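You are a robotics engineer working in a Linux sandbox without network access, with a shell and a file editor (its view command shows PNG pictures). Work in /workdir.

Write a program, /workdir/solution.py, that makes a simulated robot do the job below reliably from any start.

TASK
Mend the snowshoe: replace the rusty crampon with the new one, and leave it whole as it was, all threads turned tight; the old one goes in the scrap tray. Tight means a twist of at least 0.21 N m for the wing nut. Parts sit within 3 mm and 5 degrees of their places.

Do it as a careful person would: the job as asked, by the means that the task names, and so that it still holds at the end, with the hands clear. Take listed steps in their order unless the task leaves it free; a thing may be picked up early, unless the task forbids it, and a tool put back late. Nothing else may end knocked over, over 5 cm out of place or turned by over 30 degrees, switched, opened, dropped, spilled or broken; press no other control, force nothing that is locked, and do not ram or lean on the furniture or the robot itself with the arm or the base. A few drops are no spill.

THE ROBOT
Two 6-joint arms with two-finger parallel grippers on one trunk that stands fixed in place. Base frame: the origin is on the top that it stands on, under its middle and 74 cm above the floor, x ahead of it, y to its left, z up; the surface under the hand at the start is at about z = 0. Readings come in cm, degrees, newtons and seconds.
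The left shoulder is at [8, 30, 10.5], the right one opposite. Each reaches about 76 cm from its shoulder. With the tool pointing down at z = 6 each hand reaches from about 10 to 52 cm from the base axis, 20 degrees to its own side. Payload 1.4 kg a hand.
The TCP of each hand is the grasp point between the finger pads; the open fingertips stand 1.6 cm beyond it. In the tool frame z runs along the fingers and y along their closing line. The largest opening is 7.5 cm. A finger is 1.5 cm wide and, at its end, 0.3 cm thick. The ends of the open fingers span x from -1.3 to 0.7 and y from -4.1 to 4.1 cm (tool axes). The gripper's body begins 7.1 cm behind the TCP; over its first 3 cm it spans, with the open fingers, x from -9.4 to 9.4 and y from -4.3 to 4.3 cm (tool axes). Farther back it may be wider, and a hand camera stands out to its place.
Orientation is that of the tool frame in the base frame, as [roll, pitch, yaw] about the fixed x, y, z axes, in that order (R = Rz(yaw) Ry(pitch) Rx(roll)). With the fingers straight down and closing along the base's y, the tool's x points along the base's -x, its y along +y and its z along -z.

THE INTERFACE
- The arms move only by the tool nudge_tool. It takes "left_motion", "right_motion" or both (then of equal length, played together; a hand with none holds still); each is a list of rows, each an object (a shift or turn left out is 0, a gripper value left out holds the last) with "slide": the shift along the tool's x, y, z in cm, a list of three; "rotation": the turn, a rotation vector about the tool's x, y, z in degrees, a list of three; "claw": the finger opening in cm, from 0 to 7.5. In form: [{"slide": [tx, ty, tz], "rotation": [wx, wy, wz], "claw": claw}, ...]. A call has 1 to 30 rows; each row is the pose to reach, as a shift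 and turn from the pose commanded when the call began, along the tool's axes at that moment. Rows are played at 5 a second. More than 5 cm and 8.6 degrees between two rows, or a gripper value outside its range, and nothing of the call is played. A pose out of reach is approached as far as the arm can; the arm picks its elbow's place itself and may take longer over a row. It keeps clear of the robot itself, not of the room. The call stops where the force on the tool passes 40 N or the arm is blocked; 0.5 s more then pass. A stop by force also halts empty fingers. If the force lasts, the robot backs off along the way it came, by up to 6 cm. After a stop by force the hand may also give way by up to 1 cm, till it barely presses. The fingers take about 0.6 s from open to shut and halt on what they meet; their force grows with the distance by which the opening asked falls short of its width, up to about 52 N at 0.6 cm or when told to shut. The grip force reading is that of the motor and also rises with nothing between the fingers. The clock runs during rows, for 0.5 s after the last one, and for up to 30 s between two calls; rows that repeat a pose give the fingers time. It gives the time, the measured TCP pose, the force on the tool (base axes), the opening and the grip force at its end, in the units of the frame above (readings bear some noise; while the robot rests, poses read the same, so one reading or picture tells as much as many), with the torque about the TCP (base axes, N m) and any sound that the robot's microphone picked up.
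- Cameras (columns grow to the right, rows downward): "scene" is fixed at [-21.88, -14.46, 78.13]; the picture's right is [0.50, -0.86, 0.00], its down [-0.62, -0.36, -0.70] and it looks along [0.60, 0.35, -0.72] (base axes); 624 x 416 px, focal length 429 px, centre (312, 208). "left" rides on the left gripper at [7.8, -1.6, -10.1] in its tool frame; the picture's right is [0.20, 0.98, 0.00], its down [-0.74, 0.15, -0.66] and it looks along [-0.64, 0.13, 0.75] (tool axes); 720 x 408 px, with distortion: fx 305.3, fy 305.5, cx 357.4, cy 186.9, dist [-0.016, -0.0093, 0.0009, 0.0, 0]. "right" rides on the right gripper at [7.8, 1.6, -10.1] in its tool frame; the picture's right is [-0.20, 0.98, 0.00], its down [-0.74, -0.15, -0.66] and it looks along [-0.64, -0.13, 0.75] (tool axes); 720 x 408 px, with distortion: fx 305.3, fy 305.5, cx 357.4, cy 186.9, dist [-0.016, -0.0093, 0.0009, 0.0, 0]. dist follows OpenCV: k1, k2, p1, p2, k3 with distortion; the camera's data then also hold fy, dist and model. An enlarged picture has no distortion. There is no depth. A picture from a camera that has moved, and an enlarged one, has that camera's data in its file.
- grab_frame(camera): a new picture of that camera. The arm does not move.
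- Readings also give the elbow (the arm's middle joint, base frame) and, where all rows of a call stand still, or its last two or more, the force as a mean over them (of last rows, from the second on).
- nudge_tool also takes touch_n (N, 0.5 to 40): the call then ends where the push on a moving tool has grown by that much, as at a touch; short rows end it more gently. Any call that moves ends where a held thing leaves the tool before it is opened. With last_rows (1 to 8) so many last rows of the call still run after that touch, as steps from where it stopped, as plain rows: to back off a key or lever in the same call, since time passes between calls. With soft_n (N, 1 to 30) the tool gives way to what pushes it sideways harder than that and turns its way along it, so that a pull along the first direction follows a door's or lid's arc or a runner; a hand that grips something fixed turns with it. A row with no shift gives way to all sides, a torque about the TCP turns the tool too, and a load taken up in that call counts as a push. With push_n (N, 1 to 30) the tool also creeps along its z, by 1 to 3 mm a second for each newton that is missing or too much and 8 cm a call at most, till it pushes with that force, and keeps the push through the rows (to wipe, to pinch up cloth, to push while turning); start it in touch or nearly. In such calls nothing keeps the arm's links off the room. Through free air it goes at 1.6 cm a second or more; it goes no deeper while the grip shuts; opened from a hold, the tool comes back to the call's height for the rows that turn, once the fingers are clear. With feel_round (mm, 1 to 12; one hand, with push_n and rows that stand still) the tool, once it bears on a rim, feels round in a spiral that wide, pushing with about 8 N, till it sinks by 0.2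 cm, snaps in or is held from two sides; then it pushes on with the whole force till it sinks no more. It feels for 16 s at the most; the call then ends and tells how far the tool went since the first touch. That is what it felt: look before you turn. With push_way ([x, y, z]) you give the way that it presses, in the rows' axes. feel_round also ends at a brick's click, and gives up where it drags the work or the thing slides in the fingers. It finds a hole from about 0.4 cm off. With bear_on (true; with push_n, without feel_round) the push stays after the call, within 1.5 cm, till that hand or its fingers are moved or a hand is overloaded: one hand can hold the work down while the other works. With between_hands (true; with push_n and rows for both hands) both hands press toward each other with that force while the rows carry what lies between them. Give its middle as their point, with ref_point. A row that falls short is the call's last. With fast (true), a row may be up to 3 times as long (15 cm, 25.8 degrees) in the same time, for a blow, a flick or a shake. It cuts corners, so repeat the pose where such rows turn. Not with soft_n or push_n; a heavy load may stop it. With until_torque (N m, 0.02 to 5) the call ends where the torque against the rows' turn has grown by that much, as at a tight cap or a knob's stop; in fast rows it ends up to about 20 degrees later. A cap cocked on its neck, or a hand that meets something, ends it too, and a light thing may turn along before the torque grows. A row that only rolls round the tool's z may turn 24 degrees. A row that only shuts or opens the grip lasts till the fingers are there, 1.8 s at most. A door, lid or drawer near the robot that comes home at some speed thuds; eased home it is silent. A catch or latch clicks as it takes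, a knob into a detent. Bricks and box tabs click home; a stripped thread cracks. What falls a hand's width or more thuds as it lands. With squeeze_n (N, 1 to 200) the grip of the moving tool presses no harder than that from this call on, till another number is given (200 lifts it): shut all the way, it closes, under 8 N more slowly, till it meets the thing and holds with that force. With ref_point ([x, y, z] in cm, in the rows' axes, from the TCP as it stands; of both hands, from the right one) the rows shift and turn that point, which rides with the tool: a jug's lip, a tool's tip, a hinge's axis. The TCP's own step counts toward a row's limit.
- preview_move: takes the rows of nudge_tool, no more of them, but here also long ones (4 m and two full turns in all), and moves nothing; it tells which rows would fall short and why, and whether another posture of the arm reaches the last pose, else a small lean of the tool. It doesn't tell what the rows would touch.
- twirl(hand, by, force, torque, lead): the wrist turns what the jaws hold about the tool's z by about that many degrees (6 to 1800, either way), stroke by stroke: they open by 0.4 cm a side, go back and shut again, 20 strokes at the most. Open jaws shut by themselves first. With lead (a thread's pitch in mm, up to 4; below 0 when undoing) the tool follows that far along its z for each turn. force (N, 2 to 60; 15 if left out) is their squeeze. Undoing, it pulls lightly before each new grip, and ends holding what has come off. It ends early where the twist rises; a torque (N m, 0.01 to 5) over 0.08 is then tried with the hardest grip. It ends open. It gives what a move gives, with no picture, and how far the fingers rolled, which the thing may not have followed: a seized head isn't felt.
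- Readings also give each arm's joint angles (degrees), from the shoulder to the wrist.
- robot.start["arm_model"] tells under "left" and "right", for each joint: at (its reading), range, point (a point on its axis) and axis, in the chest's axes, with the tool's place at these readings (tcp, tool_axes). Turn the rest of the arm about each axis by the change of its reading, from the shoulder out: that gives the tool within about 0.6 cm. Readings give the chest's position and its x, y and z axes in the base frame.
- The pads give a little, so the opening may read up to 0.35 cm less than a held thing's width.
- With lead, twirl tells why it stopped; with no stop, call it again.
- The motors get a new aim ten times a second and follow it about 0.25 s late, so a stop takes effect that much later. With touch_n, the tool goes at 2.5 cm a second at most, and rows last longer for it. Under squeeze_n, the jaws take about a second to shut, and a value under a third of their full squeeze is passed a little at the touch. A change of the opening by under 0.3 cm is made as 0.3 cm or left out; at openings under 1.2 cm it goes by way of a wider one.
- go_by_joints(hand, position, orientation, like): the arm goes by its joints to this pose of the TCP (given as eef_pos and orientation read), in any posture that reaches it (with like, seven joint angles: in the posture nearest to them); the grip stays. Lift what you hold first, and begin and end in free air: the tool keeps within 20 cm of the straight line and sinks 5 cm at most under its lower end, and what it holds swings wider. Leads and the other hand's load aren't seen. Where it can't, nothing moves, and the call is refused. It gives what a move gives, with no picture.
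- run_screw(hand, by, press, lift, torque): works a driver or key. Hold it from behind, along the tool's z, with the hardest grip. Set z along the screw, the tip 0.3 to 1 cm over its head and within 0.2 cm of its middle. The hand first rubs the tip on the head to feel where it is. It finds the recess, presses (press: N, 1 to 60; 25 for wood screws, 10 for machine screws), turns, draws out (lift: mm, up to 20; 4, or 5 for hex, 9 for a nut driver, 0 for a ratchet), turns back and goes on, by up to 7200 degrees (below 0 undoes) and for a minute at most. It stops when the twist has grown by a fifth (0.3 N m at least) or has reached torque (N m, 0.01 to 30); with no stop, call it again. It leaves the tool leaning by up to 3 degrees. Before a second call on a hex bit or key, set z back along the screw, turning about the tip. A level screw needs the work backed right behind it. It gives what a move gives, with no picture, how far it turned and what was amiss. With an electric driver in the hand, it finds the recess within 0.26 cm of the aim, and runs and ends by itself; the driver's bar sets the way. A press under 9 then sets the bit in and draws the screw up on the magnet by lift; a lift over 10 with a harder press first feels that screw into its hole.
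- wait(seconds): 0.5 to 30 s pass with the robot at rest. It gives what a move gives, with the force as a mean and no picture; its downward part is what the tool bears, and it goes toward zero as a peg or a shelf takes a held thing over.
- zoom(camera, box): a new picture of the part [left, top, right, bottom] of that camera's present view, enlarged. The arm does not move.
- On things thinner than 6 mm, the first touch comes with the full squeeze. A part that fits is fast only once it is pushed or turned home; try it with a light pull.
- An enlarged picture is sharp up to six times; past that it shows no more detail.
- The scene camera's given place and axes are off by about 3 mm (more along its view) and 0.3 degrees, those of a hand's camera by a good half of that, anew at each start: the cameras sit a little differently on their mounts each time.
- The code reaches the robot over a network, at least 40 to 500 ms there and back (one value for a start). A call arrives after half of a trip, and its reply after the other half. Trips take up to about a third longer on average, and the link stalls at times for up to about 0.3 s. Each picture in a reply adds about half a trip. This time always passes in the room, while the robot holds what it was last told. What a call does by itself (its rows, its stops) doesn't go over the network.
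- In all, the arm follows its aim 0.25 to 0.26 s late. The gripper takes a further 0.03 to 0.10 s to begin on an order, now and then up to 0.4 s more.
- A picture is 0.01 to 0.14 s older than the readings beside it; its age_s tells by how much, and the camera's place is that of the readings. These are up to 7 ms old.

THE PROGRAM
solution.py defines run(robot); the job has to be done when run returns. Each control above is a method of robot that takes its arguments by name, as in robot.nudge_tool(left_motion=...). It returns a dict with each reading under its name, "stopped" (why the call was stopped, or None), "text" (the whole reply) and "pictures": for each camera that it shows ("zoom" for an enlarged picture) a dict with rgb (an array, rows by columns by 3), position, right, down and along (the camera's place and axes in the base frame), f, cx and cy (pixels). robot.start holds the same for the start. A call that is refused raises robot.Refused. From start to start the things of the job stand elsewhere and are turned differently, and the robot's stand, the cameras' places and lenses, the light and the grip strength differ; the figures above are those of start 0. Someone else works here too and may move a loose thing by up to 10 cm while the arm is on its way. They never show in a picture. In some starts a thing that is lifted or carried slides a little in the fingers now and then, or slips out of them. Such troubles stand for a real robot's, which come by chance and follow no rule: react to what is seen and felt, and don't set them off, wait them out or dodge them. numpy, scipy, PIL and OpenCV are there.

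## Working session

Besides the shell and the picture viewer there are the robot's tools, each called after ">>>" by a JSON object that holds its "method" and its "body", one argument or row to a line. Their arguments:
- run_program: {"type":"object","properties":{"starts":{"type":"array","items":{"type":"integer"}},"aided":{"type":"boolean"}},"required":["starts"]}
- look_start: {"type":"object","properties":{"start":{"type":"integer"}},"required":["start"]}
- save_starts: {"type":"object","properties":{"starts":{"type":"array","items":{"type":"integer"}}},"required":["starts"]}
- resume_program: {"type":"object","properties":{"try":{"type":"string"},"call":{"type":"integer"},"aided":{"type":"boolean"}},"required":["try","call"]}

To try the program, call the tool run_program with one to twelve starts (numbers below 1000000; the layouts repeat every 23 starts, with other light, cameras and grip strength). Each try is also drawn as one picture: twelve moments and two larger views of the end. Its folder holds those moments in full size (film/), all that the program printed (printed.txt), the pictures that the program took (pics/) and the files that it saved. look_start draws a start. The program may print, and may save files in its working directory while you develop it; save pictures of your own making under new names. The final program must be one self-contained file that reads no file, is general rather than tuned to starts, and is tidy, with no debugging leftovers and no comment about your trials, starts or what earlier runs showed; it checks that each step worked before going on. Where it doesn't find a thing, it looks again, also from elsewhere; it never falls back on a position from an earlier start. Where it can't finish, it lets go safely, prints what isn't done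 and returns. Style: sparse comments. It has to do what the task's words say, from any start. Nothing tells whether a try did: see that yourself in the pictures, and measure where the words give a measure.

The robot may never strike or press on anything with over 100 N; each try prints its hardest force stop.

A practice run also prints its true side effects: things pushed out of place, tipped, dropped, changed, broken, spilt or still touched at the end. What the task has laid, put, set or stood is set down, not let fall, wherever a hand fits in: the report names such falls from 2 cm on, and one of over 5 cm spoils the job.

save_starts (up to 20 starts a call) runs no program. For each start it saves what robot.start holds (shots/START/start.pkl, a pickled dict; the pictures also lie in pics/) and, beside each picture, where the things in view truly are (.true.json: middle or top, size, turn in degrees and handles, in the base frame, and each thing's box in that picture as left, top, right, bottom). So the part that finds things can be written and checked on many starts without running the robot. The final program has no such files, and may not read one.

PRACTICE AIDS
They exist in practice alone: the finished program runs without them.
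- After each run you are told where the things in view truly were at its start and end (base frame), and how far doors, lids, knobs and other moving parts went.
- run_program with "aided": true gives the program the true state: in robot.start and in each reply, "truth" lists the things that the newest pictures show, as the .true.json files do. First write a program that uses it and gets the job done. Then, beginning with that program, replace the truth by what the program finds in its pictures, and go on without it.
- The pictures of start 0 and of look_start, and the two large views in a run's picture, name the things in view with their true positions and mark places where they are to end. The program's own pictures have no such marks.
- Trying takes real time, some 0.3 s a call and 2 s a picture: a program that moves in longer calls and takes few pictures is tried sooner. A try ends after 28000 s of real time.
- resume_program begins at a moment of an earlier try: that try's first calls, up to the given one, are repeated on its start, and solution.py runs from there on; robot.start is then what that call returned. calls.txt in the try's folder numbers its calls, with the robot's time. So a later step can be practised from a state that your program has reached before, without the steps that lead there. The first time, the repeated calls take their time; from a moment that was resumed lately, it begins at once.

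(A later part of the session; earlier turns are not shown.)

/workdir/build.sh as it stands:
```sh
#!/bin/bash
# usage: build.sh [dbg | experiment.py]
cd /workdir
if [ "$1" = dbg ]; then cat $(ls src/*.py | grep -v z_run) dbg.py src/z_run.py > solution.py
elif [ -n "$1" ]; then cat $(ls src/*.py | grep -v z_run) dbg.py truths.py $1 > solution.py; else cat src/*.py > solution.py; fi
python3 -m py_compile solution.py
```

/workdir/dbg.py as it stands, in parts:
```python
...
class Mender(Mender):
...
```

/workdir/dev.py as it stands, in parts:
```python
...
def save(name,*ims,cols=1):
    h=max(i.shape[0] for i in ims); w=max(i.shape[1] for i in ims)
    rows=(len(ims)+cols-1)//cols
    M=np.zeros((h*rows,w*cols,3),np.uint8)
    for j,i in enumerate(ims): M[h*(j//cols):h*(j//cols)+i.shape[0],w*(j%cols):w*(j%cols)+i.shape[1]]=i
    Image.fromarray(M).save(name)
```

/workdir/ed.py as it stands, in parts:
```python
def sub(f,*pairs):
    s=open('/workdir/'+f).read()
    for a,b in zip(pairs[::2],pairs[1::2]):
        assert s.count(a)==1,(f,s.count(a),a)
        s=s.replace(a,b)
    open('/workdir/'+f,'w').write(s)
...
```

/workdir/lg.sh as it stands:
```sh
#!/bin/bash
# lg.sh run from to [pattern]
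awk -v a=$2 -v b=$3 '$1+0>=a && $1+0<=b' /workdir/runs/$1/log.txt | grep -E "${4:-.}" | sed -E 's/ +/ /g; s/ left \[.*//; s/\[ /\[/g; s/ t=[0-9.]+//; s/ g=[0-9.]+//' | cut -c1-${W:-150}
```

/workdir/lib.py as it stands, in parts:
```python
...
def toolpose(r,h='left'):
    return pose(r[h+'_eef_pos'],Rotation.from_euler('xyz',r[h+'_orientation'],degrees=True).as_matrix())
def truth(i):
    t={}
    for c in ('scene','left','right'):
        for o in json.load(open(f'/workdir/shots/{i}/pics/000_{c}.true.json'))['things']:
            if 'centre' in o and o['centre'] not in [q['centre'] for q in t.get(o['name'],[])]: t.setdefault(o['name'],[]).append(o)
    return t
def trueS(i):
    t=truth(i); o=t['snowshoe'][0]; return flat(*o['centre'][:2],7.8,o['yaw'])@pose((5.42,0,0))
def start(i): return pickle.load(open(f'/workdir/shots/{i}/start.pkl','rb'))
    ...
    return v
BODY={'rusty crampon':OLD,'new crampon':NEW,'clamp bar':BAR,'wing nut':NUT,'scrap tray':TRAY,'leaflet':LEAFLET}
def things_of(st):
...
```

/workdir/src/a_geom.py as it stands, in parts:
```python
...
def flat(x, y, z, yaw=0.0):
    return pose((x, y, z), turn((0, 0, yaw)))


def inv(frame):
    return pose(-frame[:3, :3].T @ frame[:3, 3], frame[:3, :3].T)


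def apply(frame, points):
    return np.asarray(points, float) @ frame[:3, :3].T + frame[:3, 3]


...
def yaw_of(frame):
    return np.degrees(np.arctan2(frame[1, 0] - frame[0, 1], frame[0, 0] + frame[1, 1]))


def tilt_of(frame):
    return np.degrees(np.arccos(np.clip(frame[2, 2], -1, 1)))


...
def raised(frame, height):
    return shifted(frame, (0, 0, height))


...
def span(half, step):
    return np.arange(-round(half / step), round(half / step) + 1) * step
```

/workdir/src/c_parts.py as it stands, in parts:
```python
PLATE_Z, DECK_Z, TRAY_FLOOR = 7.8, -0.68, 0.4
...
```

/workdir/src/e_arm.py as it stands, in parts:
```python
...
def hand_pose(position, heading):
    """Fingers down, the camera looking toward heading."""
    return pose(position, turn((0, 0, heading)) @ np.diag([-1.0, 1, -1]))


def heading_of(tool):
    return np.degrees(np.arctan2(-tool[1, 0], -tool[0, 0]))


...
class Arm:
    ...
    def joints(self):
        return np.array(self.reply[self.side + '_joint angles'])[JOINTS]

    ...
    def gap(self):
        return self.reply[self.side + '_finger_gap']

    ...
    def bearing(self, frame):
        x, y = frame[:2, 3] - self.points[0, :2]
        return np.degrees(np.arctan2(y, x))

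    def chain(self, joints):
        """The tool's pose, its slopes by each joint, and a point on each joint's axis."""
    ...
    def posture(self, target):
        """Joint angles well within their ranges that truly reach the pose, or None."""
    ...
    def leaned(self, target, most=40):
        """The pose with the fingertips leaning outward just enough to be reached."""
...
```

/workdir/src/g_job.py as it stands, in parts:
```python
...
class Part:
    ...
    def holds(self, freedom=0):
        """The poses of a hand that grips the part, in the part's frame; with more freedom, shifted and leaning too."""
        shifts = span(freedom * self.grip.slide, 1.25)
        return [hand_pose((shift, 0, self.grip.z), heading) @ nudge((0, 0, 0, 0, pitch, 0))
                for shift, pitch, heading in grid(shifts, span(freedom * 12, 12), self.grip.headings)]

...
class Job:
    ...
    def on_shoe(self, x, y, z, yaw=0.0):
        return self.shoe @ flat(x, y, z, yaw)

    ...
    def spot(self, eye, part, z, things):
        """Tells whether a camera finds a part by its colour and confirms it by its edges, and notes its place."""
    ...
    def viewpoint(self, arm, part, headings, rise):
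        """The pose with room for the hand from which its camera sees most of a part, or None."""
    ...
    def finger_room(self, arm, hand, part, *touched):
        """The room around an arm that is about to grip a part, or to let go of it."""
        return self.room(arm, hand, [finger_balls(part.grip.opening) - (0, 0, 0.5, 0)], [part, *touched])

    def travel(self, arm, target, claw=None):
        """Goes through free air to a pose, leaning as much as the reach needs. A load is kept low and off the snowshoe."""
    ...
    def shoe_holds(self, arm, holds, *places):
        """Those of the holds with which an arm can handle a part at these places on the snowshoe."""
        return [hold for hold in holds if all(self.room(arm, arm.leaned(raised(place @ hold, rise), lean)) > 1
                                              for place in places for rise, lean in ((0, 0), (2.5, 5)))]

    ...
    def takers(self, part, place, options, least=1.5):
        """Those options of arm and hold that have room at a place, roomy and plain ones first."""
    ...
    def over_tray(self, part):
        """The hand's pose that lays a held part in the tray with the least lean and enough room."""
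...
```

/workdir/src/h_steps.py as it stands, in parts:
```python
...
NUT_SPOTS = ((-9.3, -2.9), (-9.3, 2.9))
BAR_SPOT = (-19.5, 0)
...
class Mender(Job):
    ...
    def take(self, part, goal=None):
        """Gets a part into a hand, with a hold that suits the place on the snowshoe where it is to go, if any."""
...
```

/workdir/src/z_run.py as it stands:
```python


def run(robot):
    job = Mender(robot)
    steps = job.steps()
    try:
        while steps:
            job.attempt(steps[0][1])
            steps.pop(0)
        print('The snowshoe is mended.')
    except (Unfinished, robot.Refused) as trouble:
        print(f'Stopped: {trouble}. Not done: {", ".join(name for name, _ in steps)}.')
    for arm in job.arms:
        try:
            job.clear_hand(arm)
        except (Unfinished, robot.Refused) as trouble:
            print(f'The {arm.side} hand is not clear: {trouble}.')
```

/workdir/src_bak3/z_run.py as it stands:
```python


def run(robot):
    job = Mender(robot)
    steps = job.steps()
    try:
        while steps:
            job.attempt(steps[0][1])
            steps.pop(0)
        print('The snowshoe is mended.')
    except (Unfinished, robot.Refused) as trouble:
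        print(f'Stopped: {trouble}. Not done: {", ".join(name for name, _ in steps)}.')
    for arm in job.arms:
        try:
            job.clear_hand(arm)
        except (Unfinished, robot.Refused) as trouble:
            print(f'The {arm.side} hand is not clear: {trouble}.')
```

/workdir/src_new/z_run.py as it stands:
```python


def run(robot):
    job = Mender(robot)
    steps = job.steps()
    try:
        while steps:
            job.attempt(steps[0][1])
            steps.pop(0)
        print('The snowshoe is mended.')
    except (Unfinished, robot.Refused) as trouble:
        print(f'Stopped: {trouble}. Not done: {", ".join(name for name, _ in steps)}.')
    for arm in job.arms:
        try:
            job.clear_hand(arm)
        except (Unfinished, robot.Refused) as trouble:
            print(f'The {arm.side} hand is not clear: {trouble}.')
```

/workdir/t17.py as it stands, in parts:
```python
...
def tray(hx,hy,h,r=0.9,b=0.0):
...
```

```bash
cd /workdir && cat > t10.py <<'EOF'
from lib import *
import inspect,sys
class R: pass
class Stop(Exception): pass
def H(hs): return [(a.side[0],round(heading_of(h)),round(180-tilt_of(h)),float(h[0,3])) for a,h in hs]
def put(A,Hh):
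    q=A.posture(Hh); assert q is not None
    A.reply=dict(A.reply); A.reply[A.side+'_joint angles']=list(np.insert(q,2,0))
    F=A.chain(q)[0]; A.reply[A.side+'_eef_pos']=F[:3,3]; A.reply[A.side+'_orientation']=Rotation.from_matrix(F[:3,:3]).as_euler('xyz',degrees=True); A.command=A.read
def setup(i):
    r=R(); r.start=start(i); J=Mender(r); t=truth(i); S=J.snowshoe.place=trueS(i)
    def P(n): o=[o for o in t[n] if o['yaw']!=45][0]; return flat(*o['centre'][:2],0,o['yaw'])
    J.tray.place,J.new.place,J.leaflet.place=P('scrap tray'),P('crampon'),P('leaflet')
    for A in (J.left,J.right):
        o=1 if A is J.left else -1
        put(A,hand_pose(apply(flat(*A.points[0,:2],0,45*o),(24,0,15)),-15*o)); A.registered=True
    J.bar.place=J.on_shoe(*BAR_SPOT,DECK_Z)
    for n,s in zip(J.nuts,NUT_SPOTS): n.place=J.on_shoe(*s,DECK_Z)
    return J
if __name__=='__main__':
  for i in ([int(a) for a in sys.argv[1:]] or range(23)):
    J=setup(i); S=J.shoe
    def tk(arm,part,hold):
        l=inspect.stack()[1].frame.f_locals; spot=l.get('spot')
        raise Stop(H([(arm,hold)]),float(round(J.finger_room(arm,part.place@hold,part),1)),*(() if spot is None else (spot[:2,3].tolist(),round(yaw_of(spot)),H(J.takers(part,spot,l['wanted'])[:2]))))
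    J.pick_up=tk; t0=time.time()
    try: J.take(J.new,S)
    except Exception as e: print(i,J.new.place[:2,3],round(yaw_of(J.new.place)),e,round(time.time()-t0,1))
    # tray
    t0=time.time(); A=J.left; holds=J.shoe_holds(A,J.old.holds(),S,S)
    J.old.place,J.old.arm=inv(holds[0]),A; A.reply[A.side+'_finger_gap']=5.3
    put(A,A.leaned(raised(S@holds[0],4.5)))
    try:
        hand,floor=J.over_tray(J.old)
        vp=J.viewpoint(A,J.tray,[heading_of(hand)],11)
        msg=f'tray {J.tray.place[:2,3]} lean {180-tilt_of(hand):.0f} floor {floor} vp {None if vp is None else (inv(J.tray.place)@vp)[:3,3]} lean {None if vp is None else round(180-tilt_of(vp))}'
        if vp is None: vp=J.viewpoint(A,J.tray,A.bearing(J.tray.place)+span(60,60),11); msg+=f' second {vp is not None}'
        rt=[]
        def send(c,*a,**k):
            q=A.route_last.path[-1]; put(A,A.chain(q)[0]); rt.append((len(c),round(A.route_last.room,1),round(A.route_last.cost,1),round(max((x@J.old.place)[2,3] for x in c),1)))
        def route(*a,f=A.route): A.route_last=f(*a); return A.route_last
        A.route,A.send=route,send
        J.travel(A,vp); J.travel(A,raised(hand,6))
        print('   ',msg,rt,round(time.time()-t0,1))
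    except Exception as e: print('    !!',repr(e))
EOF
time python3 t10.py
```

```text
0 [21.  -9.7] -108 ([('l', 0, 0, 1.25)], 2.4) 0.2
    tray [63.9 35.7] lean 14 floor 0.4 vp [-1.54  6.83 15.  ] lean 40 [(13, np.float64(1.0), np.float64(17.5), np.float64(13.7)), (3, np.float64(2.3), np.float64(1.0), np.float64(11.0))] 5.2
1 [29.9 -4. ] -19 ([('l', 0, 0, 1.25)], 1.9) 0.2
    tray [22.5 60.8] lean 0 floor 0.4 vp [ 7.  0. 11.] lean 0 [(23, np.float64(2.3), np.float64(10.1), np.float64(13.4)), (5, np.float64(2.7), np.float64(1.2), np.float64(8.9))] 4.4
2 [ 42.1 -17.7] 178 ([('r', 180, 12, 1.25)], 3.1) 0.1
    tray [34.9 53.4] lean 0 floor 0.4 vp [ 7.  0. 11.] lean 0 [(20, np.float64(2.3), np.float64(10.3), np.float64(15.8)), (4, np.float64(2.3), np.float64(1.0), np.float64(8.7))] 4.0
3 [ 39.3 -15. ] 159 ([('r', 180, 0, 0.0)], 2.3, [34.0, -12.0], 160, [('l', 180, 12, 0.0), ('l', 180, 12, -1.25)]) 2.1
    tray [35.3 59.6] lean 0 floor 0.4 vp [ 0.  0. 11.] lean 0 [(18, np.float64(2.3), np.float64(8.2), np.float64(15.8)), (2, np.float64(2.5), np.float64(0.8), np.float64(7.9))] 3.5
4 [ 27.2 -26.8] -63 ([('r', 180, 12, 1.25)], 3.2) 0.1
    tray [35.1 49.5] lean 0 floor 0.4 vp [ 7. -0. 11.] lean 0 [(21, np.float64(2.1), np.float64(10.3), np.float64(16.6)), (4, np.float64(2.1), np.float64(1.2), np.float64(8.7))] 4.0
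5 [27.9 -9.1] -45 ([('l', 0, 0, 0.0)], 3.2) 0.2
    tray [30.1 62.6] lean 0 floor 0.4 vp [ 7.  0. 11.] lean 0 [(22, np.float64(2.3), np.float64(11.6), np.float64(13.9)), (6, np.float64(1.3), np.float64(7.5), np.float64(9.1))] 6.4
6 [ 15.8 -16.1] 55 ([('l', 180, 0, 0.0)], 0.5, [20.0, -18.0], 0, [('l', 180, 0, 0.0), ('l', 180, 0, 1.25)]) 2.4
    tray [56.  32.3] lean 9 floor 0.4 vp [10.04 -6.95 15.  ] lean 9 [(18, np.float64(2.3), np.float64(11.3), np.float64(15.4)), (8, np.float64(1.1), np.float64(13.8), np.float64(12.8))] 6.7
7 [ 21.  -13.9] 168 ([('l', 180, 0, 0.0)], 3.0) 0.2
    tray [60.7 43.4] lean 20 floor 0.4 vp [ 3.52  6.99 11.  ] lean 26 [(14, np.float64(0.9), np.float64(19.1), np.float64(17.4)), (3, np.float64(1.4), np.float64(0.8), np.float64(8.6))] 4.4
8 [15.3 -4.2] -157 ([('l', 0, 0, 0.0)], 2.2) 0.2
    tray [48.1 50.2] lean 0 floor 0.4 vp [10. -7. 11.] lean 0 [(21, np.float64(2.2), np.float64(9.2), np.float64(13.8)), (6, np.float64(1.0), np.float64(12.0), np.float64(9.0))] 6.5
9 [ 11.5 -10.6] 155 ([('l', 180, 12, 0.0)], 2.3) 0.2
    tray [50.6 47.7] lean 2 floor 0.4 vp [10. -7. 11.] lean 0 [(18, np.float64(2.3), np.float64(8.0), np.float64(15.2)), (10, np.float64(0.9), np.float64(13.4), np.float64(11.3))] 5.8
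10 [  9.4 -13.3] 131 ([('r', 0, 0, 0.0)], 1.4, [18.0, -20.0], 120, [('l', 180, 12, 0.0), ('l', 180, 12, 1.25)]) 2.4
    tray [58.8 28.4] lean 2 floor 0.4 vp [-2.85  6.39 11.  ] lean 26 [(14, np.float64(1.0), np.float64(16.1), np.float64(16.1)), (4, np.float64(2.3), np.float64(1.3), np.float64(8.5))] 4.4
11 [ 33.  -22.2] -15 ([('r', 0, 0, 0.0)], 3.2, [32.0, -22.0], -60, [('r', 180, 12, 1.25)]) 1.9
    tray [28.6 50.9] lean 0 floor 0.4 vp [ 0.  0. 11.] lean 0 [(22, np.float64(2.3), np.float64(9.1), np.float64(19.1)), (2, np.float64(3.0), np.float64(0.6), np.float64(7.9))] 4.0
12 [  9.  -14.5] 84 ([('l', 180, 24, 0.0)], 2.2, [18.0, -20.0], 100, [('l', 180, 12, 0.0), ('l', 180, 12, 1.25)]) 2.4
    tray [60.4 35. ] lean 14 floor 0.4 vp [ 7.   0.1 11. ] lean 14 [(18, np.float64(1.1), np.float64(23.4), np.float64(14.0)), (3, np.float64(1.4), np.float64(0.8), np.float64(8.4))] 4.6
13 [14.9 -0.4] 72 ([('l', 180, 0, 0.0)], 3.2) 0.2
    tray [59. 46.] lean 14 floor 0.4 vp [ 5.27  8.38 15.  ] lean 33 [(17, np.float64(0.8), np.float64(21.0), np.float64(16.5)), (3, np.float64(1.9), np.float64(1.0), np.float64(11.1))] 4.7
14 [ 39.3 -18.3] 106 ([('r', 180, 12, 1.25)], 2.9) 0.1
    tray [26.8 50. ] lean 0 floor 0.4 vp [ 7. -0. 11.] lean 0 [(21, np.float64(2.3), np.float64(10.2), np.float64(13.0)), (4, np.float64(3.0), np.float64(1.0), np.float64(8.7))] 4.3
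15 [ 8.9 -4.8] -127 ([('l', 0, 0, -2.5)], 0.5, [10.0, -8.0], -120, [('l', 0, 0, -1.25), ('l', 0, 12, 0.0)]) 2.0
    tray [62.5 40.3] lean 14 floor 0.4 vp [-3.18 -1.46 11.  ] lean 26 [(16, np.float64(0.9), np.float64(16.8), np.float64(14.5)), (6, np.float64(2.0), np.float64(1.5), np.float64(9.0))] 5.0
16 [33.3 -7.7] 141 ([('l', 180, 0, 1.25)], 3.2) 0.2
    tray [36.5 63.3] lean 0 floor 0.4 vp [10. -0. 11.] lean 0 [(19, np.float64(2.3), np.float64(12.2), np.float64(16.8)), (9, np.float64(1.1), np.float64(12.6), np.float64(14.5))] 6.0
17 [11.6 -8.7] -112 ([('l', 0, 12, 0.0)], 2.6) 0.2
    tray [55.5 44.7] lean 9 floor 0.4 vp [ 3.5   0.02 11.  ] lean 14 [(18, np.float64(1.0), np.float64(21.2), np.float64(13.8)), (3, np.float64(2.1), np.float64(0.8), np.float64(8.4))] 4.3
18 [ 38.2 -17.9] 39 ([('r', 0, 0, 0.0)], 2.6, [34.0, -18.0], 100, [('r', 180, 12, 1.25)]) 2.4
    tray [32.  48.8] lean 0 floor 0.4 vp [ 7. -7. 11.] lean 0 [(21, np.float64(2.2), np.float64(10.1), np.float64(13.1)), (8, np.float64(2.3), np.float64(1.9), np.float64(8.9))] 4.7
19 [14.9  4.5] -167 ([('l', 0, 0, 0.0)], 2.0) 0.2
    tray [62.  44.3] lean 26 floor 0.4 vp [  5.86 -10.71  15.  ] lean 26 [(24, np.float64(1.1), np.float64(22.2), np.float64(15.1)), (3, np.float64(1.3), np.float64(1.0), np.float64(11.2))] 5.6
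20 [ 22.6 -21.5] 127 ([('r', 180, 0, 0.0)], 3.2) 0.2
    tray [44.2 37.9] lean 0 floor 0.4 vp [ 7.  0. 11.] lean 0 [(21, np.float64(2.3), np.float64(9.1), np.float64(13.4)), (3, np.float64(2.1), np.float64(0.8), np.float64(8.5))] 4.2
21 [ 22.4 -12.2] 31 ([('l', 180, 0, 0.0)], 2.0) 0.2
    tray [29.9 63.2] lean 0 floor 0.4 vp [ 7. -0. 11.] lean 0 [(22, np.float64(2.3), np.float64(11.9), np.float64(14.6)), (6, np.float64(1.2), np.float64(6.8), np.float64(9.0))] 6.6
22 [ 31.2 -13.9] -19 ([('l', 0, 12, 0.0)], 2.1) 0.2
    tray [30.2 51.9] lean 0 floor 0.4 vp [ 7. -0. 11.] lean 0 [(21, np.float64(2.3), np.float64(10.8), np.float64(15.0)), (4, np.float64(3.0), np.float64(1.0), np.float64(8.7))] 4.2
real	2m13.741s
user	2m11.988s
sys	0m1.923s
```

```bash
cd /workdir && ./build.sh dbg
```

```text
(no output)
```

>>> {"method": "run_program", "body": {
  "starts": [276,278,279,295]
}}

```text
start 276: the program crashed; ended at 5 s after 3 calls; force stops 0; side effects: none; picture: runs/024_start276/film.png
truly, at the start (base frame, cm): crampon middle [21.0, -9.7, 1.1], turned -108.0 degrees; clamp bar middle [30.7, 11.7, 9.3], turned -135.0 degrees; wing nut middle [33.2, 14.1, 9.9], turned -135.0 degrees; wing nut middle [28.3, 9.3, 9.9], turned -135.0 degrees; rusty crampon middle [30.8, 11.7, 8.9], turned -135.0 degrees; scrap top [63.9, 35.7, 0.4], turned -122.0 degrees; snowshoe middle [34.6, 15.4, 6.0], turned -135.0 degrees; scrap tray middle [63.9, 35.7, 1.6], turned -122.0 degrees; leaflet middle [56.2, -0.8, 13.3], turned -131.0 degrees; leaflet middle [73.3, -23.8, 13.3], turned 45.0 degrees
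truly, at the end (base frame, cm): crampon middle [21.0, -9.7, 1.1], turned -108.0 degrees; clamp bar middle [30.7, 11.7, 9.3], turned -135.0 degrees; wing nut middle [33.2, 14.1, 9.9], turned -135.0 degrees; wing nut middle [28.3, 9.3, 9.9], turned -135.0 degrees; rusty crampon middle [30.8, 11.7, 8.9], turned -135.0 degrees; scrap top [63.9, 35.7, 0.4], turned -122.0 degrees; snowshoe middle [34.6, 15.4, 6.0], turned -135.0 degrees; scrap tray middle [63.9, 35.7, 1.6], turned -122.0 degrees
Traceback (most recent call last):
  File "solution.py", line 1861, in run
    job.attempt(steps[0][1])
    ~~~~~~~~~~~^^^^^^^^^^^^^
  File "solution.py", line 1753, in attempt
    return step()
  File "solution.py", line 1796, in g
    try: r=f(*a,**k)
           ~^^^^^^^^
  File "solution.py", line 1640, in survey
    views = [self.look(None)]
             ~~~~~~~~~^^^^^^
  File "solution.py", line 1800, in g
    if after: after(r,*a,**k)
              ~~~~~^^^^^^^^^^
  File "solution.py", line 1834, in <lambda>
    wrapm(J,'look',lambda v,eye,*a,**k:keep(v,eye or J.left),True)
                                       ~~~~^^^^^^^^^^^^^^^^^
  File "solution.py", line 1824, in keep
    pickle.dump(dict(call=CALLS[0],index=COUNT[0]-1,kind=v.index[0],frame=v.frame,tool=v.tool,gap=arm.gap,shoe=J.shoe,parts=[(p.name,p.place,p.arm and p.arm.side) for p in J.parts]),STATES); STATES.flush()
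                                                                                       ^^^^^^
AttributeError: 'View' object has no attribute 'tool'

start 278: the program crashed; ended at 6 s after 3 calls; force stops 0; side effects: none; picture: runs/024_start278/film.png
truly, at the start (base frame, cm): crampon middle [42.1, -17.7, 1.1], turned 178.0 degrees; clamp bar middle [33.5, 10.0, 9.3], turned -90.0 degrees; wing nut middle [33.5, 13.4, 9.9], turned -90.0 degrees; wing nut middle [33.5, 6.6, 9.9], turned -90.0 degrees; rusty crampon middle [33.5, 10.0, 8.9], turned -90.0 degrees; scrap top [34.9, 53.4, 0.4], turned -109.0 degrees; snowshoe middle [33.5, 15.4, 6.0], turned -90.0 degrees; leaflet middle [61.6, 26.5, 13.3], turned -92.0 degrees; scrap tray middle [34.9, 53.4, 1.6], turned -109.0 degrees
truly, at the end (base frame, cm): crampon middle [42.1, -17.7, 1.1], turned 178.0 degrees; clamp bar middle [33.5, 10.0, 9.3], turned -90.0 degrees; wing nut middle [33.5, 13.4, 9.9], turned -90.0 degrees; wing nut middle [33.5, 6.6, 9.9], turned -90.0 degrees; rusty crampon middle [33.5, 10.0, 8.9], turned -90.0 degrees; scrap top [34.9, 53.4, 0.4], turned -109.0 degrees; scrap tray middle [34.9, 53.4, 1.6], turned -109.0 degrees; snowshoe middle [33.5, 15.4, 6.0], turned -90.0 degrees; leaflet middle [61.6, 26.5, 13.3], turned -92.0 degrees
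Traceback (most recent call last):
  File "solution.py", line 1861, in run
    job.attempt(steps[0][1])
    ~~~~~~~~~~~^^^^^^^^^^^^^
  File "solution.py", line 1753, in attempt
    return step()
  File "solution.py", line 1796, in g
    try: r=f(*a,**k)
           ~^^^^^^^^
  File "solution.py", line 1640, in survey
    views = [self.look(None)]
             ~~~~~~~~~^^^^^^
  File "solution.py", line 1800, in g
    if after: after(r,*a,**k)
              ~~~~~^^^^^^^^^^
  File "solution.py", line 1834, in <lambda>
    wrapm(J,'look',lambda v,eye,*a,**k:keep(v,eye or J.left),True)
                                       ~~~~^^^^^^^^^^^^^^^^^
  File "solution.py", line 1824, in keep
    pickle.dump(dict(call=CALLS[0],index=COUNT[0]-1,kind=v.index[0],frame=v.frame,tool=v.tool,gap=arm.gap,shoe=J.shoe,parts=[(p.name,p.place,p.arm and p.arm.side) for p in J.parts]),STATES); STATES.flush()
                                                                                       ^^^^^^
AttributeError: 'View' object has no attribute 'tool'

start 279: the program crashed; ended at 7 s after 3 calls; force stops 0; side effects: none; picture: runs/024_start279/film.png
truly, at the start (base frame, cm): crampon middle [39.3, -15.0, 1.1], turned 159.0 degrees; clamp bar middle [33.5, 20.0, 9.3], turned -90.0 degrees; wing nut middle [33.5, 23.4, 9.9], turned -90.0 degrees; wing nut middle [33.5, 16.6, 9.9], turned -90.0 degrees; rusty crampon middle [33.5, 20.0, 8.9], turned -90.0 degrees; scrap top [35.3, 59.6, 0.4], turned -69.0 degrees; snowshoe middle [33.5, 25.4, 6.0], turned -90.0 degrees; leaflet middle [60.3, 29.8, 13.3], turned -84.0 degrees; scrap tray middle [35.3, 59.6, 1.6], turned -69.0 degrees
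truly, at the end (base frame, cm): crampon middle [39.3, -15.0, 1.1], turned 159.0 degrees; clamp bar middle [33.5, 20.0, 9.3], turned -90.0 degrees; wing nut middle [33.5, 23.4, 9.9], turned -90.0 degrees; wing nut middle [33.5, 16.6, 9.9], turned -90.0 degrees; rusty crampon middle [33.5, 20.0, 8.9], turned -90.0 degrees; scrap top [35.3, 59.6, 0.4], turned -69.0 degrees; scrap tray middle [35.3, 59.6, 1.6], turned -69.0 degrees; snowshoe middle [33.5, 25.4, 6.0], turned -90.0 degrees; leaflet middle [60.3, 29.8, 13.3], turned -84.0 degrees
Traceback (most recent call last):
  File "solution.py", line 1861, in run
    job.attempt(steps[0][1])
    ~~~~~~~~~~~^^^^^^^^^^^^^
  File "solution.py", line 1753, in attempt
    return step()
  File "solution.py", line 1796, in g
    try: r=f(*a,**k)
           ~^^^^^^^^
  File "solution.py", line 1640, in survey
    views = [self.look(None)]
             ~~~~~~~~~^^^^^^
  File "solution.py", line 1800, in g
    if after: after(r,*a,**k)
              ~~~~~^^^^^^^^^^
  File "solution.py", line 1834, in <lambda>
    wrapm(J,'look',lambda v,eye,*a,**k:keep(v,eye or J.left),True)
                                       ~~~~^^^^^^^^^^^^^^^^^
  File "solution.py", line 1824, in keep
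    pickle.dump(dict(call=CALLS[0],index=COUNT[0]-1,kind=v.index[0],frame=v.frame,tool=v.tool,gap=arm.gap,shoe=J.shoe,parts=[(p.name,p.place,p.arm and p.arm.side) for p in J.parts]),STATES); STATES.flush()
                                                                                       ^^^^^^
AttributeError: 'View' object has no attribute 'tool'

start 295: the program crashed; ended at 6 s after 3 calls; force stops 0; side effects: none; picture: runs/024_start295/film.png
truly, at the start (base frame, cm): crampon middle [14.9, 4.5, 1.1], turned -167.0 degrees; clamp bar middle [30.7, 18.7, 9.3], turned -135.0 degrees; wing nut middle [33.2, 21.2, 9.9], turned -135.0 degrees; wing nut middle [28.3, 16.3, 9.9], turned -135.0 degrees; rusty crampon middle [30.8, 18.7, 8.9], turned -135.0 degrees; snowshoe middle [34.6, 22.5, 6.0], turned -135.0 degrees; leaflet middle [44.3, -3.6, 13.3], turned -125.0 degrees; scrap tray middle [62.0, 44.3, 1.6], turned -165.0 degrees; leaflet middle [73.3, -16.7, 13.3], turned 45.0 degrees
truly, at the end (base frame, cm): crampon middle [14.9, 4.5, 1.1], turned -167.0 degrees; clamp bar middle [30.7, 18.7, 9.3], turned -135.0 degrees; wing nut middle [33.2, 21.2, 9.9], turned -135.0 degrees; wing nut middle [28.3, 16.3, 9.9], turned -135.0 degrees; rusty crampon middle [30.8, 18.7, 8.9], turned -135.0 degrees; scrap top [62.0, 44.3, 0.4], turned -165.0 degrees; snowshoe middle [34.6, 22.5, 6.0], turned -135.0 degrees; scrap tray middle [62.0, 44.3, 1.6], turned -165.0 degrees
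Traceback (most recent call last):
  File "solution.py", line 1861, in run
    job.attempt(steps[0][1])
    ~~~~~~~~~~~^^^^^^^^^^^^^
  File "solution.py", line 1753, in attempt
    return step()
  File "solution.py", line 1796, in g
    try: r=f(*a,**k)
           ~^^^^^^^^
  File "solution.py", line 1640, in survey
    views = [self.look(None)]
             ~~~~~~~~~^^^^^^
  File "solution.py", line 1800, in g
    if after: after(r,*a,**k)
              ~~~~~^^^^^^^^^^
  File "solution.py", line 1834, in <lambda>
    wrapm(J,'look',lambda v,eye,*a,**k:keep(v,eye or J.left),True)
                                       ~~~~^^^^^^^^^^^^^^^^^
  File "solution.py", line 1824, in keep
    pickle.dump(dict(call=CALLS[0],index=COUNT[0]-1,kind=v.index[0],frame=v.frame,tool=v.tool,gap=arm.gap,shoe=J.shoe,parts=[(p.name,p.place,p.arm and p.arm.side) for p in J.parts]),STATES); STATES.flush()
                                                                                       ^^^^^^
AttributeError: 'View' object has no attribute 'tool'
```

```bash
cd /workdir && python3 - <<'EOF'
from ed import *
sub('dbg.py',"frame=v.frame,tool=v.tool,gap","frame=v.frame,tool=getattr(v,'tool',arm.tool),gap")
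EOF
cat ed.py; ./build.sh dbg; grep -n "getattr(v,'tool'" solution.py | cut -c1-80
```

```text
def sub(f,*pairs):
    s=open('/workdir/'+f).read()
    for a,b in zip(pairs[::2],pairs[1::2]):
        assert s.count(a)==1,(f,s.count(a),a)
        s=s.replace(a,b)
    open('/workdir/'+f,'w').write(s)
def between(f,a,b,new):
    s=open('/workdir/'+f).read()
    assert s.count(a)==1,(f,s.count(a),a)
    i=s.index(a); j=s.index(b,i+len(a)) if b else len(s)
    open('/workdir/'+f,'w').write(s[:i]+new+s[j:])
1824:        pickle.dump(dict(call=CALLS[0],index=COUNT[0]-1,kind=v.index[0],fra
```

>>> {"method": "run_program", "body": {
  "starts": [276]
}}

```text
start 276: the program ran to its end; ended at 442 s after 274 calls; force stops 0; side effects: none; picture: runs/025_start276/film.png
truly, at the start (base frame, cm): crampon middle [21.0, -9.7, 1.1], turned -108.0 degrees; clamp bar middle [30.7, 11.7, 9.3], turned -135.0 degrees; wing nut middle [33.2, 14.1, 9.9], turned -135.0 degrees; wing nut middle [28.3, 9.3, 9.9], turned -135.0 degrees; rusty crampon middle [30.8, 11.7, 8.9], turned -135.0 degrees; scrap top [63.9, 35.7, 0.4], turned -122.0 degrees; snowshoe middle [34.6, 15.4, 6.0], turned -135.0 degrees; scrap tray middle [63.9, 35.7, 1.6], turned -122.0 degrees; leaflet middle [56.2, -0.8, 13.3], turned -131.0 degrees; leaflet middle [73.3, -23.8, 13.3], turned 45.0 degrees
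truly, at the end (base frame, cm): crampon middle [21.0, -9.7, 1.1], turned -108.0 degrees; clamp bar middle [43.9, 25.5, 8.4], turned -135.0 degrees; wing nut middle [34.8, 20.1, 8.5], turned 175.0 degrees; wing nut middle [39.0, 16.0, 8.5], turned 172.0 degrees; rusty crampon middle [65.8, 34.1, 1.5], turned -112.0 degrees; scrap top [64.3, 35.6, 0.4], turned -121.0 degrees; snowshoe middle [34.1, 15.2, 6.0], turned -135.0 degrees
Trying again: the new crampon is out of reach.
Trying again: the new crampon is out of reach.
Trying again: the new crampon is out of reach.
Trying again: the new crampon is out of reach.
Stopped: the new crampon is out of reach. Not done: fit the new crampon, fit the clamp bar, tighten the front wing nut, tighten the rear wing nut.
```

```bash
cd /workdir && W=200 ./lg.sh 025_start276 0 30 'found|spots|lying|learn'; W=200 ./lg.sh 025_start276 215 280 | grep -v "^[0-9]* \. " | head -100
```

```text
 4 spots [([31.5, 11.5, -135.0], 0.84), ([38.5, 18.5, 45.0], 0.65)]
 5 lying 0.77 [31.31 11.17 7.61 1.37 -0.68 -134.74]
 5 found snowshoe [31.15 11.16 7.8 -0. -0. -134.75]
 7 learn 0.82 [0.73 0.03 -0.04 2.28 0.23 -2.13]
 10 learn 0.83 [-0.21 -0.19 -0.08 0.24 0.29 -0.22]
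 13 learn 0.9 [0.09 0.02 0.04 0.22 0.14 0.32]
 15 spots [([57.1, -0.8, -135.0], 0.66)]
 16 spots [([74.5, 52.5, 171.0], 0.74), ([74.5, 52.5, 9.0], 0.72)]
 17 lying 0.15 [75.95 52.05 0. -0.11 0.09 -178.46]
 18 lying 0.14 [73.87 51.86 0.02 0. -0.11 4.28]
 19 lying 0.1 [68.47 51.38 -0.13 -0.02 -0.04 -176.84]
 20 lying 0.14 [69.48 51.51 -0.08 0.17 0.07 10.03]
 21 spots [([2.0, 0.5, 126.0], 0.48), ([2.0, -1.5, 81.0], 0.47)]
 22 lying 0.22 [2.39 1.5 3.03 1.59 -0.27 130.7 ]
 23 lying 0.13 [2.51 -1.02 -0.06 2.18 3.83 -74.75]
 24 lying 0.96 [55.48 7.53 -0.18 -0.41 0.44 48.92]
 24 found new crampon [55.48 7.53 0. 0. 0. 48.92]
 25 spots [([11.5, 33.0, 12.0], 0.35), ([10.0, 33.5, 96.0], 0.31)]
 26 spots [([22.5, 3.5, 84.0], 0.25), ([12.0, -12.0, 42.0], 0.24)]
 28 spots [([11.0, 33.0, 60.0], 0.35), ([13.0, 36.5, 60.0], 0.31)]
 29 spots [([8.5, -34.0, 6.0], 0.31), ([9.5, -33.5, 174.0], 0.29)]
 215 . l 11 at [3.31 0.19 4.58] 13 lag [0.2 -0.06 0. 0.1 0.16 0.81] F=[2.8, -1.6, 2.7] T=[0.03, 0.01, 0.03] gap=4.99 roll=-68.1 
 216 learn 0.86 [0.04 -0.01 -0.03 0.15 0.43 -0.04]
 216 on stud 0.91 [3.41 0.07 1.39 -0.05 -0.35 -78.62]
 217 . l 2 at [3.36 0.07 4.21] 12 lag [0.08 -0.02 -0.03 0.08 0.39 0.69] F=[3.4, -3.0, 1.9] T=[0.06, 0.05, 0.05] gap=3.87 roll=-68.8 
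 217 shut wing nut
 218 . l 1 at [3.38 0.05 4.23] 12 lag [0.06 -0.02 -0.01 0.03 0.32 0.59] F=[2.9, -1.9, 1.9] T=[0.02, 0.11, 0.05] gap=2.88 roll=-68.8 
 218 twist 3.4 180.36 15
 219 . l 13 at [3.48 0.14 4.3 ] -168 lag [0.07 -0.12 0.02 -0.15 0.32 -0.34] F=[3.1, -2.6, 1.4] T=[0.05, 0.0, -0.03] gap=2.88 roll=94.8 
 220 . l 7 at [3.46 0.04 4.91] -168 lag [-0.05 0.08 -0.29 0.08 0.3 0.3 ] F=[-3.6, 1.3, -4.0] T=[0.0, -0.07, 0.01] gap=2.88 roll=94.9 
 221 learn 0.81 [-0.03 0.03 0.06 0.08 -0.32 -0.1 ]
 221 in hand 0.82 [-0.06 0.01 0.09 -0.17 -0.7 -0.32] -> [3.37 -0.03 2.13 0.12 0.67 102.53]
 221 lift_clear wing nut
 221 lift 0.28
 222 . l 2 at [3.39 0.12 5.47] -168 lag [0.07 0.05 -0.08 0.06 0.07 0.31] F=[0.2, -2.5, -1.8] T=[0.07, -0.07, 0.04] gap=2.88 roll=94.9 
 222 lift 1.89
 223 . l 2 at [3.48 -0.04 7.15] -168 lag [-0.1 0.09 -0.29 0.17 0.23 0.12] F=[-0.3, 0.5, -2.5] T=[0.0, -0.07, -0.02] gap=2.88 roll=94.8 
 224 learn 0.82 [0.01 0.08 0.04 -0.44 -0.15 -0.08]
 224 in hand 0.92 [-0.05 0.01 0.12 -0.47 -0.95 0. ] -> [3.35 -0.1 4.3 0.17 1.07 101.95]
 224 park wing nut
 224 travel
 224 route 13 2.0 4.0
 225 . l 12 at [-9.21 2.86 6.75] 37 lag [-0.07 -0.15 -0.11 -0.05 0.54 0.28] F=[4.0, -3.7, 2.0] T=[0.0, 0.08, 0.02] gap=2.88 roll=-65.8 
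 225 line_up wing nut 0.3
 226 . l 21 at [-9.27 2.79 3.67] 37 lag [-0.1 0. -0.12 -0.28 0.43 -0.04] F=[1.2, -0.2, -0.3] T=[0.03, 0.03, -0.01] gap=2.88 roll=-66.4 
 227 learn 0.77 [-0.14 0.14 0.04 -0.2 -0.19 0.03]
 227 in hand 0.94 [-0.06 -0. 0.13 -0.24 -0.29 0.38] -> [-9.21 2.62 0.83 -0.49 -0.37 -53.56]
 228 . l 20 at [-9.32 2.79 3.9 ] 37 lag [-0.07 0.03 0.1 -0.03 -0.09 0.1 ] F=[0.6, -0.5, 0.4] T=[-0.05, -0.01, -0.01] gap=2.88 roll=-65.9 
 229 learn 0.77 [-0.01 0.05 0.03 -0.18 -0.05 0.11]
 229 in hand 0.96 [-0.07 -0. 0.13 -0.17 -0.16 0.62] -> [-9.29 2.8 1.04 -0.04 0.06 -53.2 ]
 230 . l 12 at [-9.44 2.94 2.24] 38 lag [0.12 0. 0.14 0.02 -0.34 0.04] F=[-0.1, -0.2, 0.5] T=[-0.01, 0.02, -0.05] gap=2.88 roll=-65.8 
 230 release wing nut
 231 . l 1 at [-9.42 2.95 2.24] 38 lag [0.11 -0.02 0.14 0.02 -0.34 0.04] F=[-0.2, 1.2, 0.4] T=[-0.02, -0.02, -0.01] gap=3.87 roll=-65.8 
 231 lift 2.54
 232 . l 3 at [-9.36 2.84 4.48] 37 lag [-0.01 0.01 -0.16 0.15 -0.05 -0.07] F=[-5.0, 3.4, -4.2] T=[-0.01, -0.06, -0.01] gap=3.87 roll=-65.8 
 233 learn 0.78 [0.03 0.01 -0.05 -0.27 -0.12 0.08]
 233 standing [-9.37 2.99 -0.68 0. 0. -52.6 ]
 233 remove_bar
 233 rest right
 233 take_from_shoe clamp bar
 233 travel 3.4
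 233 route 9 1.2 0.2
 234 . l 8 at [-0.02 0.19 5.59] 90 lag [0.16 -0.16 0.57 -0.45 -0.66 -0.27] F=[0.6, -0.5, 2.1] T=[0.01, 0.01, -0.04] gap=3.39 roll=-4.3 
 235 . l 20 at [-0.1 0.11 4.56] 90 lag [0.15 -0. -0.01 0.12 -0.32 0.11] F=[0.1, -0.1, 0.0] T=[0.03, -0.02, 0.01] gap=3.39 roll=-4.2 
 236 learn 0.87 [0.07 -0.07 0.09 0.29 -0.15 -0.04]
 236 standing [0.01 -0.03 0.3 0. 0. 0.01]
 237 . l 20 at [0.05 0.01 4.53] 90 lag [-0.01 -0.06 -0.05 -0.2 0.19 -0.07] F=[1.2, -0.8, -0.6] T=[-0.03, 0.0, -0.01] gap=3.39 roll=-4.4 
 238 learn 0.89 [-0.04 -0.04 -0.01 0.07 -0.12 -0.12]
 238 standing [0. -0.03 0.3 0. 0. 0.03]
 239 . l 14 at [0. -0.02 2.84] 90 lag [0.01 -0.01 0.11 0.04 -0.06 -0.01] F=[0.3, -1.5, 1.2] T=[-0.05, -0.01, -0.01] gap=3.39 roll=-4.2 
 239 shut clamp bar
 240 . l 1 at [0.03 -0.02 2.83] 90 lag [-0.01 -0.03 0.1 0.04 -0.06 -0.01] F=[0.2, -0.2, -0.3] T=[0.01, 0.01, 0.01] gap=1.5 roll=-4.2 
 241 learn 0.89 [0.01 0.02 0.03 0.21 0.15 0.05]
 241 in hand 0.86 [0.09 -0.02 0.06 -0.09 -2.34 -0.02] -> [0.01 -0.03 0.36 2.26 0.19 0.06]
 241 lift_clear clamp bar
 241 lift 2.44
 242 . l 10 at [0. -0.09 5.01] 90 lag [-0.05 0.01 -0.19 0.39 0.01 -0. ] F=[1.5, -1.1, -0.1] T=[-0.06, 0.01, -0.04] gap=1.5 roll=-4.1 
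 242 lift 2.05
 243 . l 3 at [-0.04 -0.12 7.28] 90 lag [-0.05 0.06 0.03 0.1 -0.14 0.09] F=[-4.6, 2.4, -4.8] T=[0.01, -0.06, -0.02] gap=1.5 roll=-4.1 
 244 learn 0.83 [0.04 -0.02 -0.05 -0.1 -0.21 0.08]
 244 in hand 0.7 [0.1 0.01 0.11 -0.17 -3.15 -0.07] -> [-0.08 -0.04 4.71 3.15 0.4 0.24]
 244 park clamp bar
 244 travel
 244 route 9 2.4 3.0
 245 . l 8 at [-19. 0.08 6.84] 90 lag [-0.34 -0.36 0.33 0. 0.04 -0.19] F=[0.0, 0.5, 0.0] T=[-0.03, 0.04, -0.03] gap=1.5 roll=-31.4 
 245 line_up clamp bar 0.3
 246 . l 21 at [-19.48 0.08 3.4 ] 90 lag [-0.04 0.01 -0.06 0.23 0.18 0.11] F=[1.2, -0.5, -0.3] T=[0.0, 0.0, 0.05] gap=1.5 roll=-31.8 
 247 !! not registered
 247 in hand 0.89 [0.16 0.01 0.01 0.2 -2.84 0.02] -> [-19.47 -0.11 0.97 -0.6 -0.34 0.02]
 248 . l 11 at [-19.51 0.12 1.82] 90 lag [-0.02 0.04 0.17 -0.01 0.03 -0.17] F=[0.3, 0.8, -0.1] T=[-0.02, 0.02, 0.01] gap=1.5 roll=-32.0 
 248 release clamp bar
 249 . l 1 at [-19.49 0.15 1.73] 90 lag [-0.01 0.01 0.08 -0.01 -0.11 -0.18] F=[4.6, 0.4, 1.0] T=[-0.02, 0.02, -0.01] gap=2.5 roll=-32.0 
 249 lift 3.05
 250 . l 4 at [-19.57 0.25 4.37] 90 lag [0.12 -0. -0.33 0.01 0.44 -0.26] F=[4.0, -2.1, 1.2] T=[0.0, 0.01, -0.01] gap=2.5 roll=-32.0 
 251 !! not registered
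 251 standing [-19.53 0.06 -0.68 0. 0. -0.03]
 251 remove_crampon
 251 rest right
 251 take_from_shoe rusty crampon
 251 travel 6.5
 251 route 14 2.1 0.3
 252 . l 13 at [-0.27 -0.03 5.08] 1 lag [0.16 0.16 0.22 0.36 -0.15 0.57] F=[1.4, -0.5, 0.1] T=[0.02, -0.03, 0.03] gap=6.5 roll=-86.3 
 253 . l 20 at [-0.04 -0.12 4.49] 0 lag [-0.06 0.12 0.1 0.06 -0.09 -0.25] F=[-0.1, 0.4, -0.7] T=[0.04, 0.01, -0.02] gap=6.5 roll=-86.9 
 254 learn 0.84 [-0.13 -0.05 -0.07 0.17 0.22 -0.12]
 254 standing [-0.03 -0.02 0. 0. 0. 0.02]
 255 . l 20 at [0.03 0.05 4.07] 0 lag [0.01 -0.1 -0.05 -0.08 -0.07 0.14] F=[2.4, -0.1, 0.1] T=[0.04, 0.04, -0.03] gap=6.5 roll=-86.5 
 256 learn 0.87 [0.02 0.03 0. -0.19 0.05 0.02]
 256 standing [-0.05 -0.04 0. 0. 0. -0. ]
 257 . l 16 at [-0.15 -0.1 1.67] 0 lag [0.03 0.12 -0.02 0.2 0.01 0.08] F=[1.3, -0.2, 0.5] T=[0.0, 0.03, 0.01] gap=6.5 roll=-86.7 
 257 shut rusty crampon
 258 . l 1 at [-0.15 -0.03 1.67] 0 lag [0.08 0.07 -0.02 0.13 -0.2 0.18] F=[-0.2, 0.6, -0.4] T=[-0.01, -0.06, -0.02] gap=5.38 roll=-86.6 
 259 learn 0.91 [0. 0.08 0. -0.29 -0.11 0.11]
 259 in hand 0.95 [-0.17 0. -0.04 0.24 -0. 0.02] -> [-0.05 -0.07 0.03 -0.11 0.22 0.23]
 259 lift_clear rusty crampon
 259 lift 2.65
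 260 . l 11 at [-0.14 -0.33 3.67] 0 lag [-0.15 0.19 -0.68 0.55 0.8 -0.01] F=[0.1, 0.7, -3.4] T=[-0.03, -0.05, -0.03] gap=5.38 roll=-87.0 
 260 lift 2.54
 261 . l 3 at [-0.11 -0.3 6.31] 0 lag [-0.15 0.15 -0.59 0.5 0.71 -0.08] F=[1.4, -0.7, -1.8] T=[-0.02, -0.01, -0.04] gap=5.38 roll=-87.0 
 262 learn 0.88 [0.01 -0.02 -0.05 -0.3 -0.12 0.05]
 262 in hand 0.87 [-0.17 0. -0.04 0.07 -0.17 0.09] -> [0.08 -0.27 4.64 -0.8 -0.41 -0.13]
 262 scrap rusty crampon
```

```bash
cd /workdir && ls runs/025_start276/pics | head -60 | tr '\n' ' '; head -30 runs/025_start276/calls.txt
```

```text
000_left.json 000_left.png 000_right.json 000_right.png 000_scene.json 000_scene.png 004_scene.json 004_scene.png 005_scene.json 005_scene.png 006_zoom.json 006_zoom.png 009_zoom.json 009_zoom.png 010_left.json 010_left.png 013_zoom.json 013_zoom.png 014_left.json 014_left.png 016_zoom.json 016_zoom.png 017_left.json 017_left.png 018_scene.json 018_scene.png 019_scene.json 019_scene.png 020_zoom.json 020_zoom.png 021_zoom.json 021_zoom.png 022_zoom.json 022_zoom.png 023_zoom.json 023_zoom.png 024_left.json 024_left.png 025_zoom.json 025_zoom.png 026_zoom.json 026_zoom.png 027_zoom.json 027_zoom.png 028_scene.json 028_scene.png 029_left.json 029_left.png 031_scene.json 031_scene.png 032_left.json 032_left.png 034_scene.json 034_scene.png 035_left.json 035_left.png 036_zoom.json 036_zoom.png 039_zoom.json 039_zoom.png 1 2.6 s nudge_tool
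2 5.2 s nudge_tool
3 5.3 s grab_frame
4 5.3 s grab_frame
5 5.7 s zoom
6 10.6 s nudge_tool
7 10.6 s zoom
8 16.6 s grab_frame
9 18.2 s nudge_tool
10 18.3 s zoom
11 18.4 s grab_frame
12 20.8 s nudge_tool
13 20.9 s zoom
14 21.0 s grab_frame
15 21.1 s grab_frame
16 21.4 s grab_frame
17 21.5 s zoom
18 22.1 s zoom
19 22.6 s zoom
20 23.1 s zoom
21 23.7 s grab_frame
22 23.9 s zoom
23 24.1 s zoom
24 24.3 s zoom
25 24.5 s grab_frame
26 24.6 s grab_frame
27 27.3 s nudge_tool
28 27.4 s grab_frame
29 27.5 s grab_frame
30 30.8 s nudge_tool
```

```bash
cd /workdir && python3 - <<'EOF'
from lib import *
from PIL import Image
P='runs/025_start276/pics/'
ims=[cv2.resize(np.array(Image.open(P+n+'.png').convert('RGB')),(720,440)) for n in ('019_scene','024_left','027_zoom','020_zoom')]
save('/workdir/v/a.png',*ims,cols=2)
EOF
```

```text
(no output)
```

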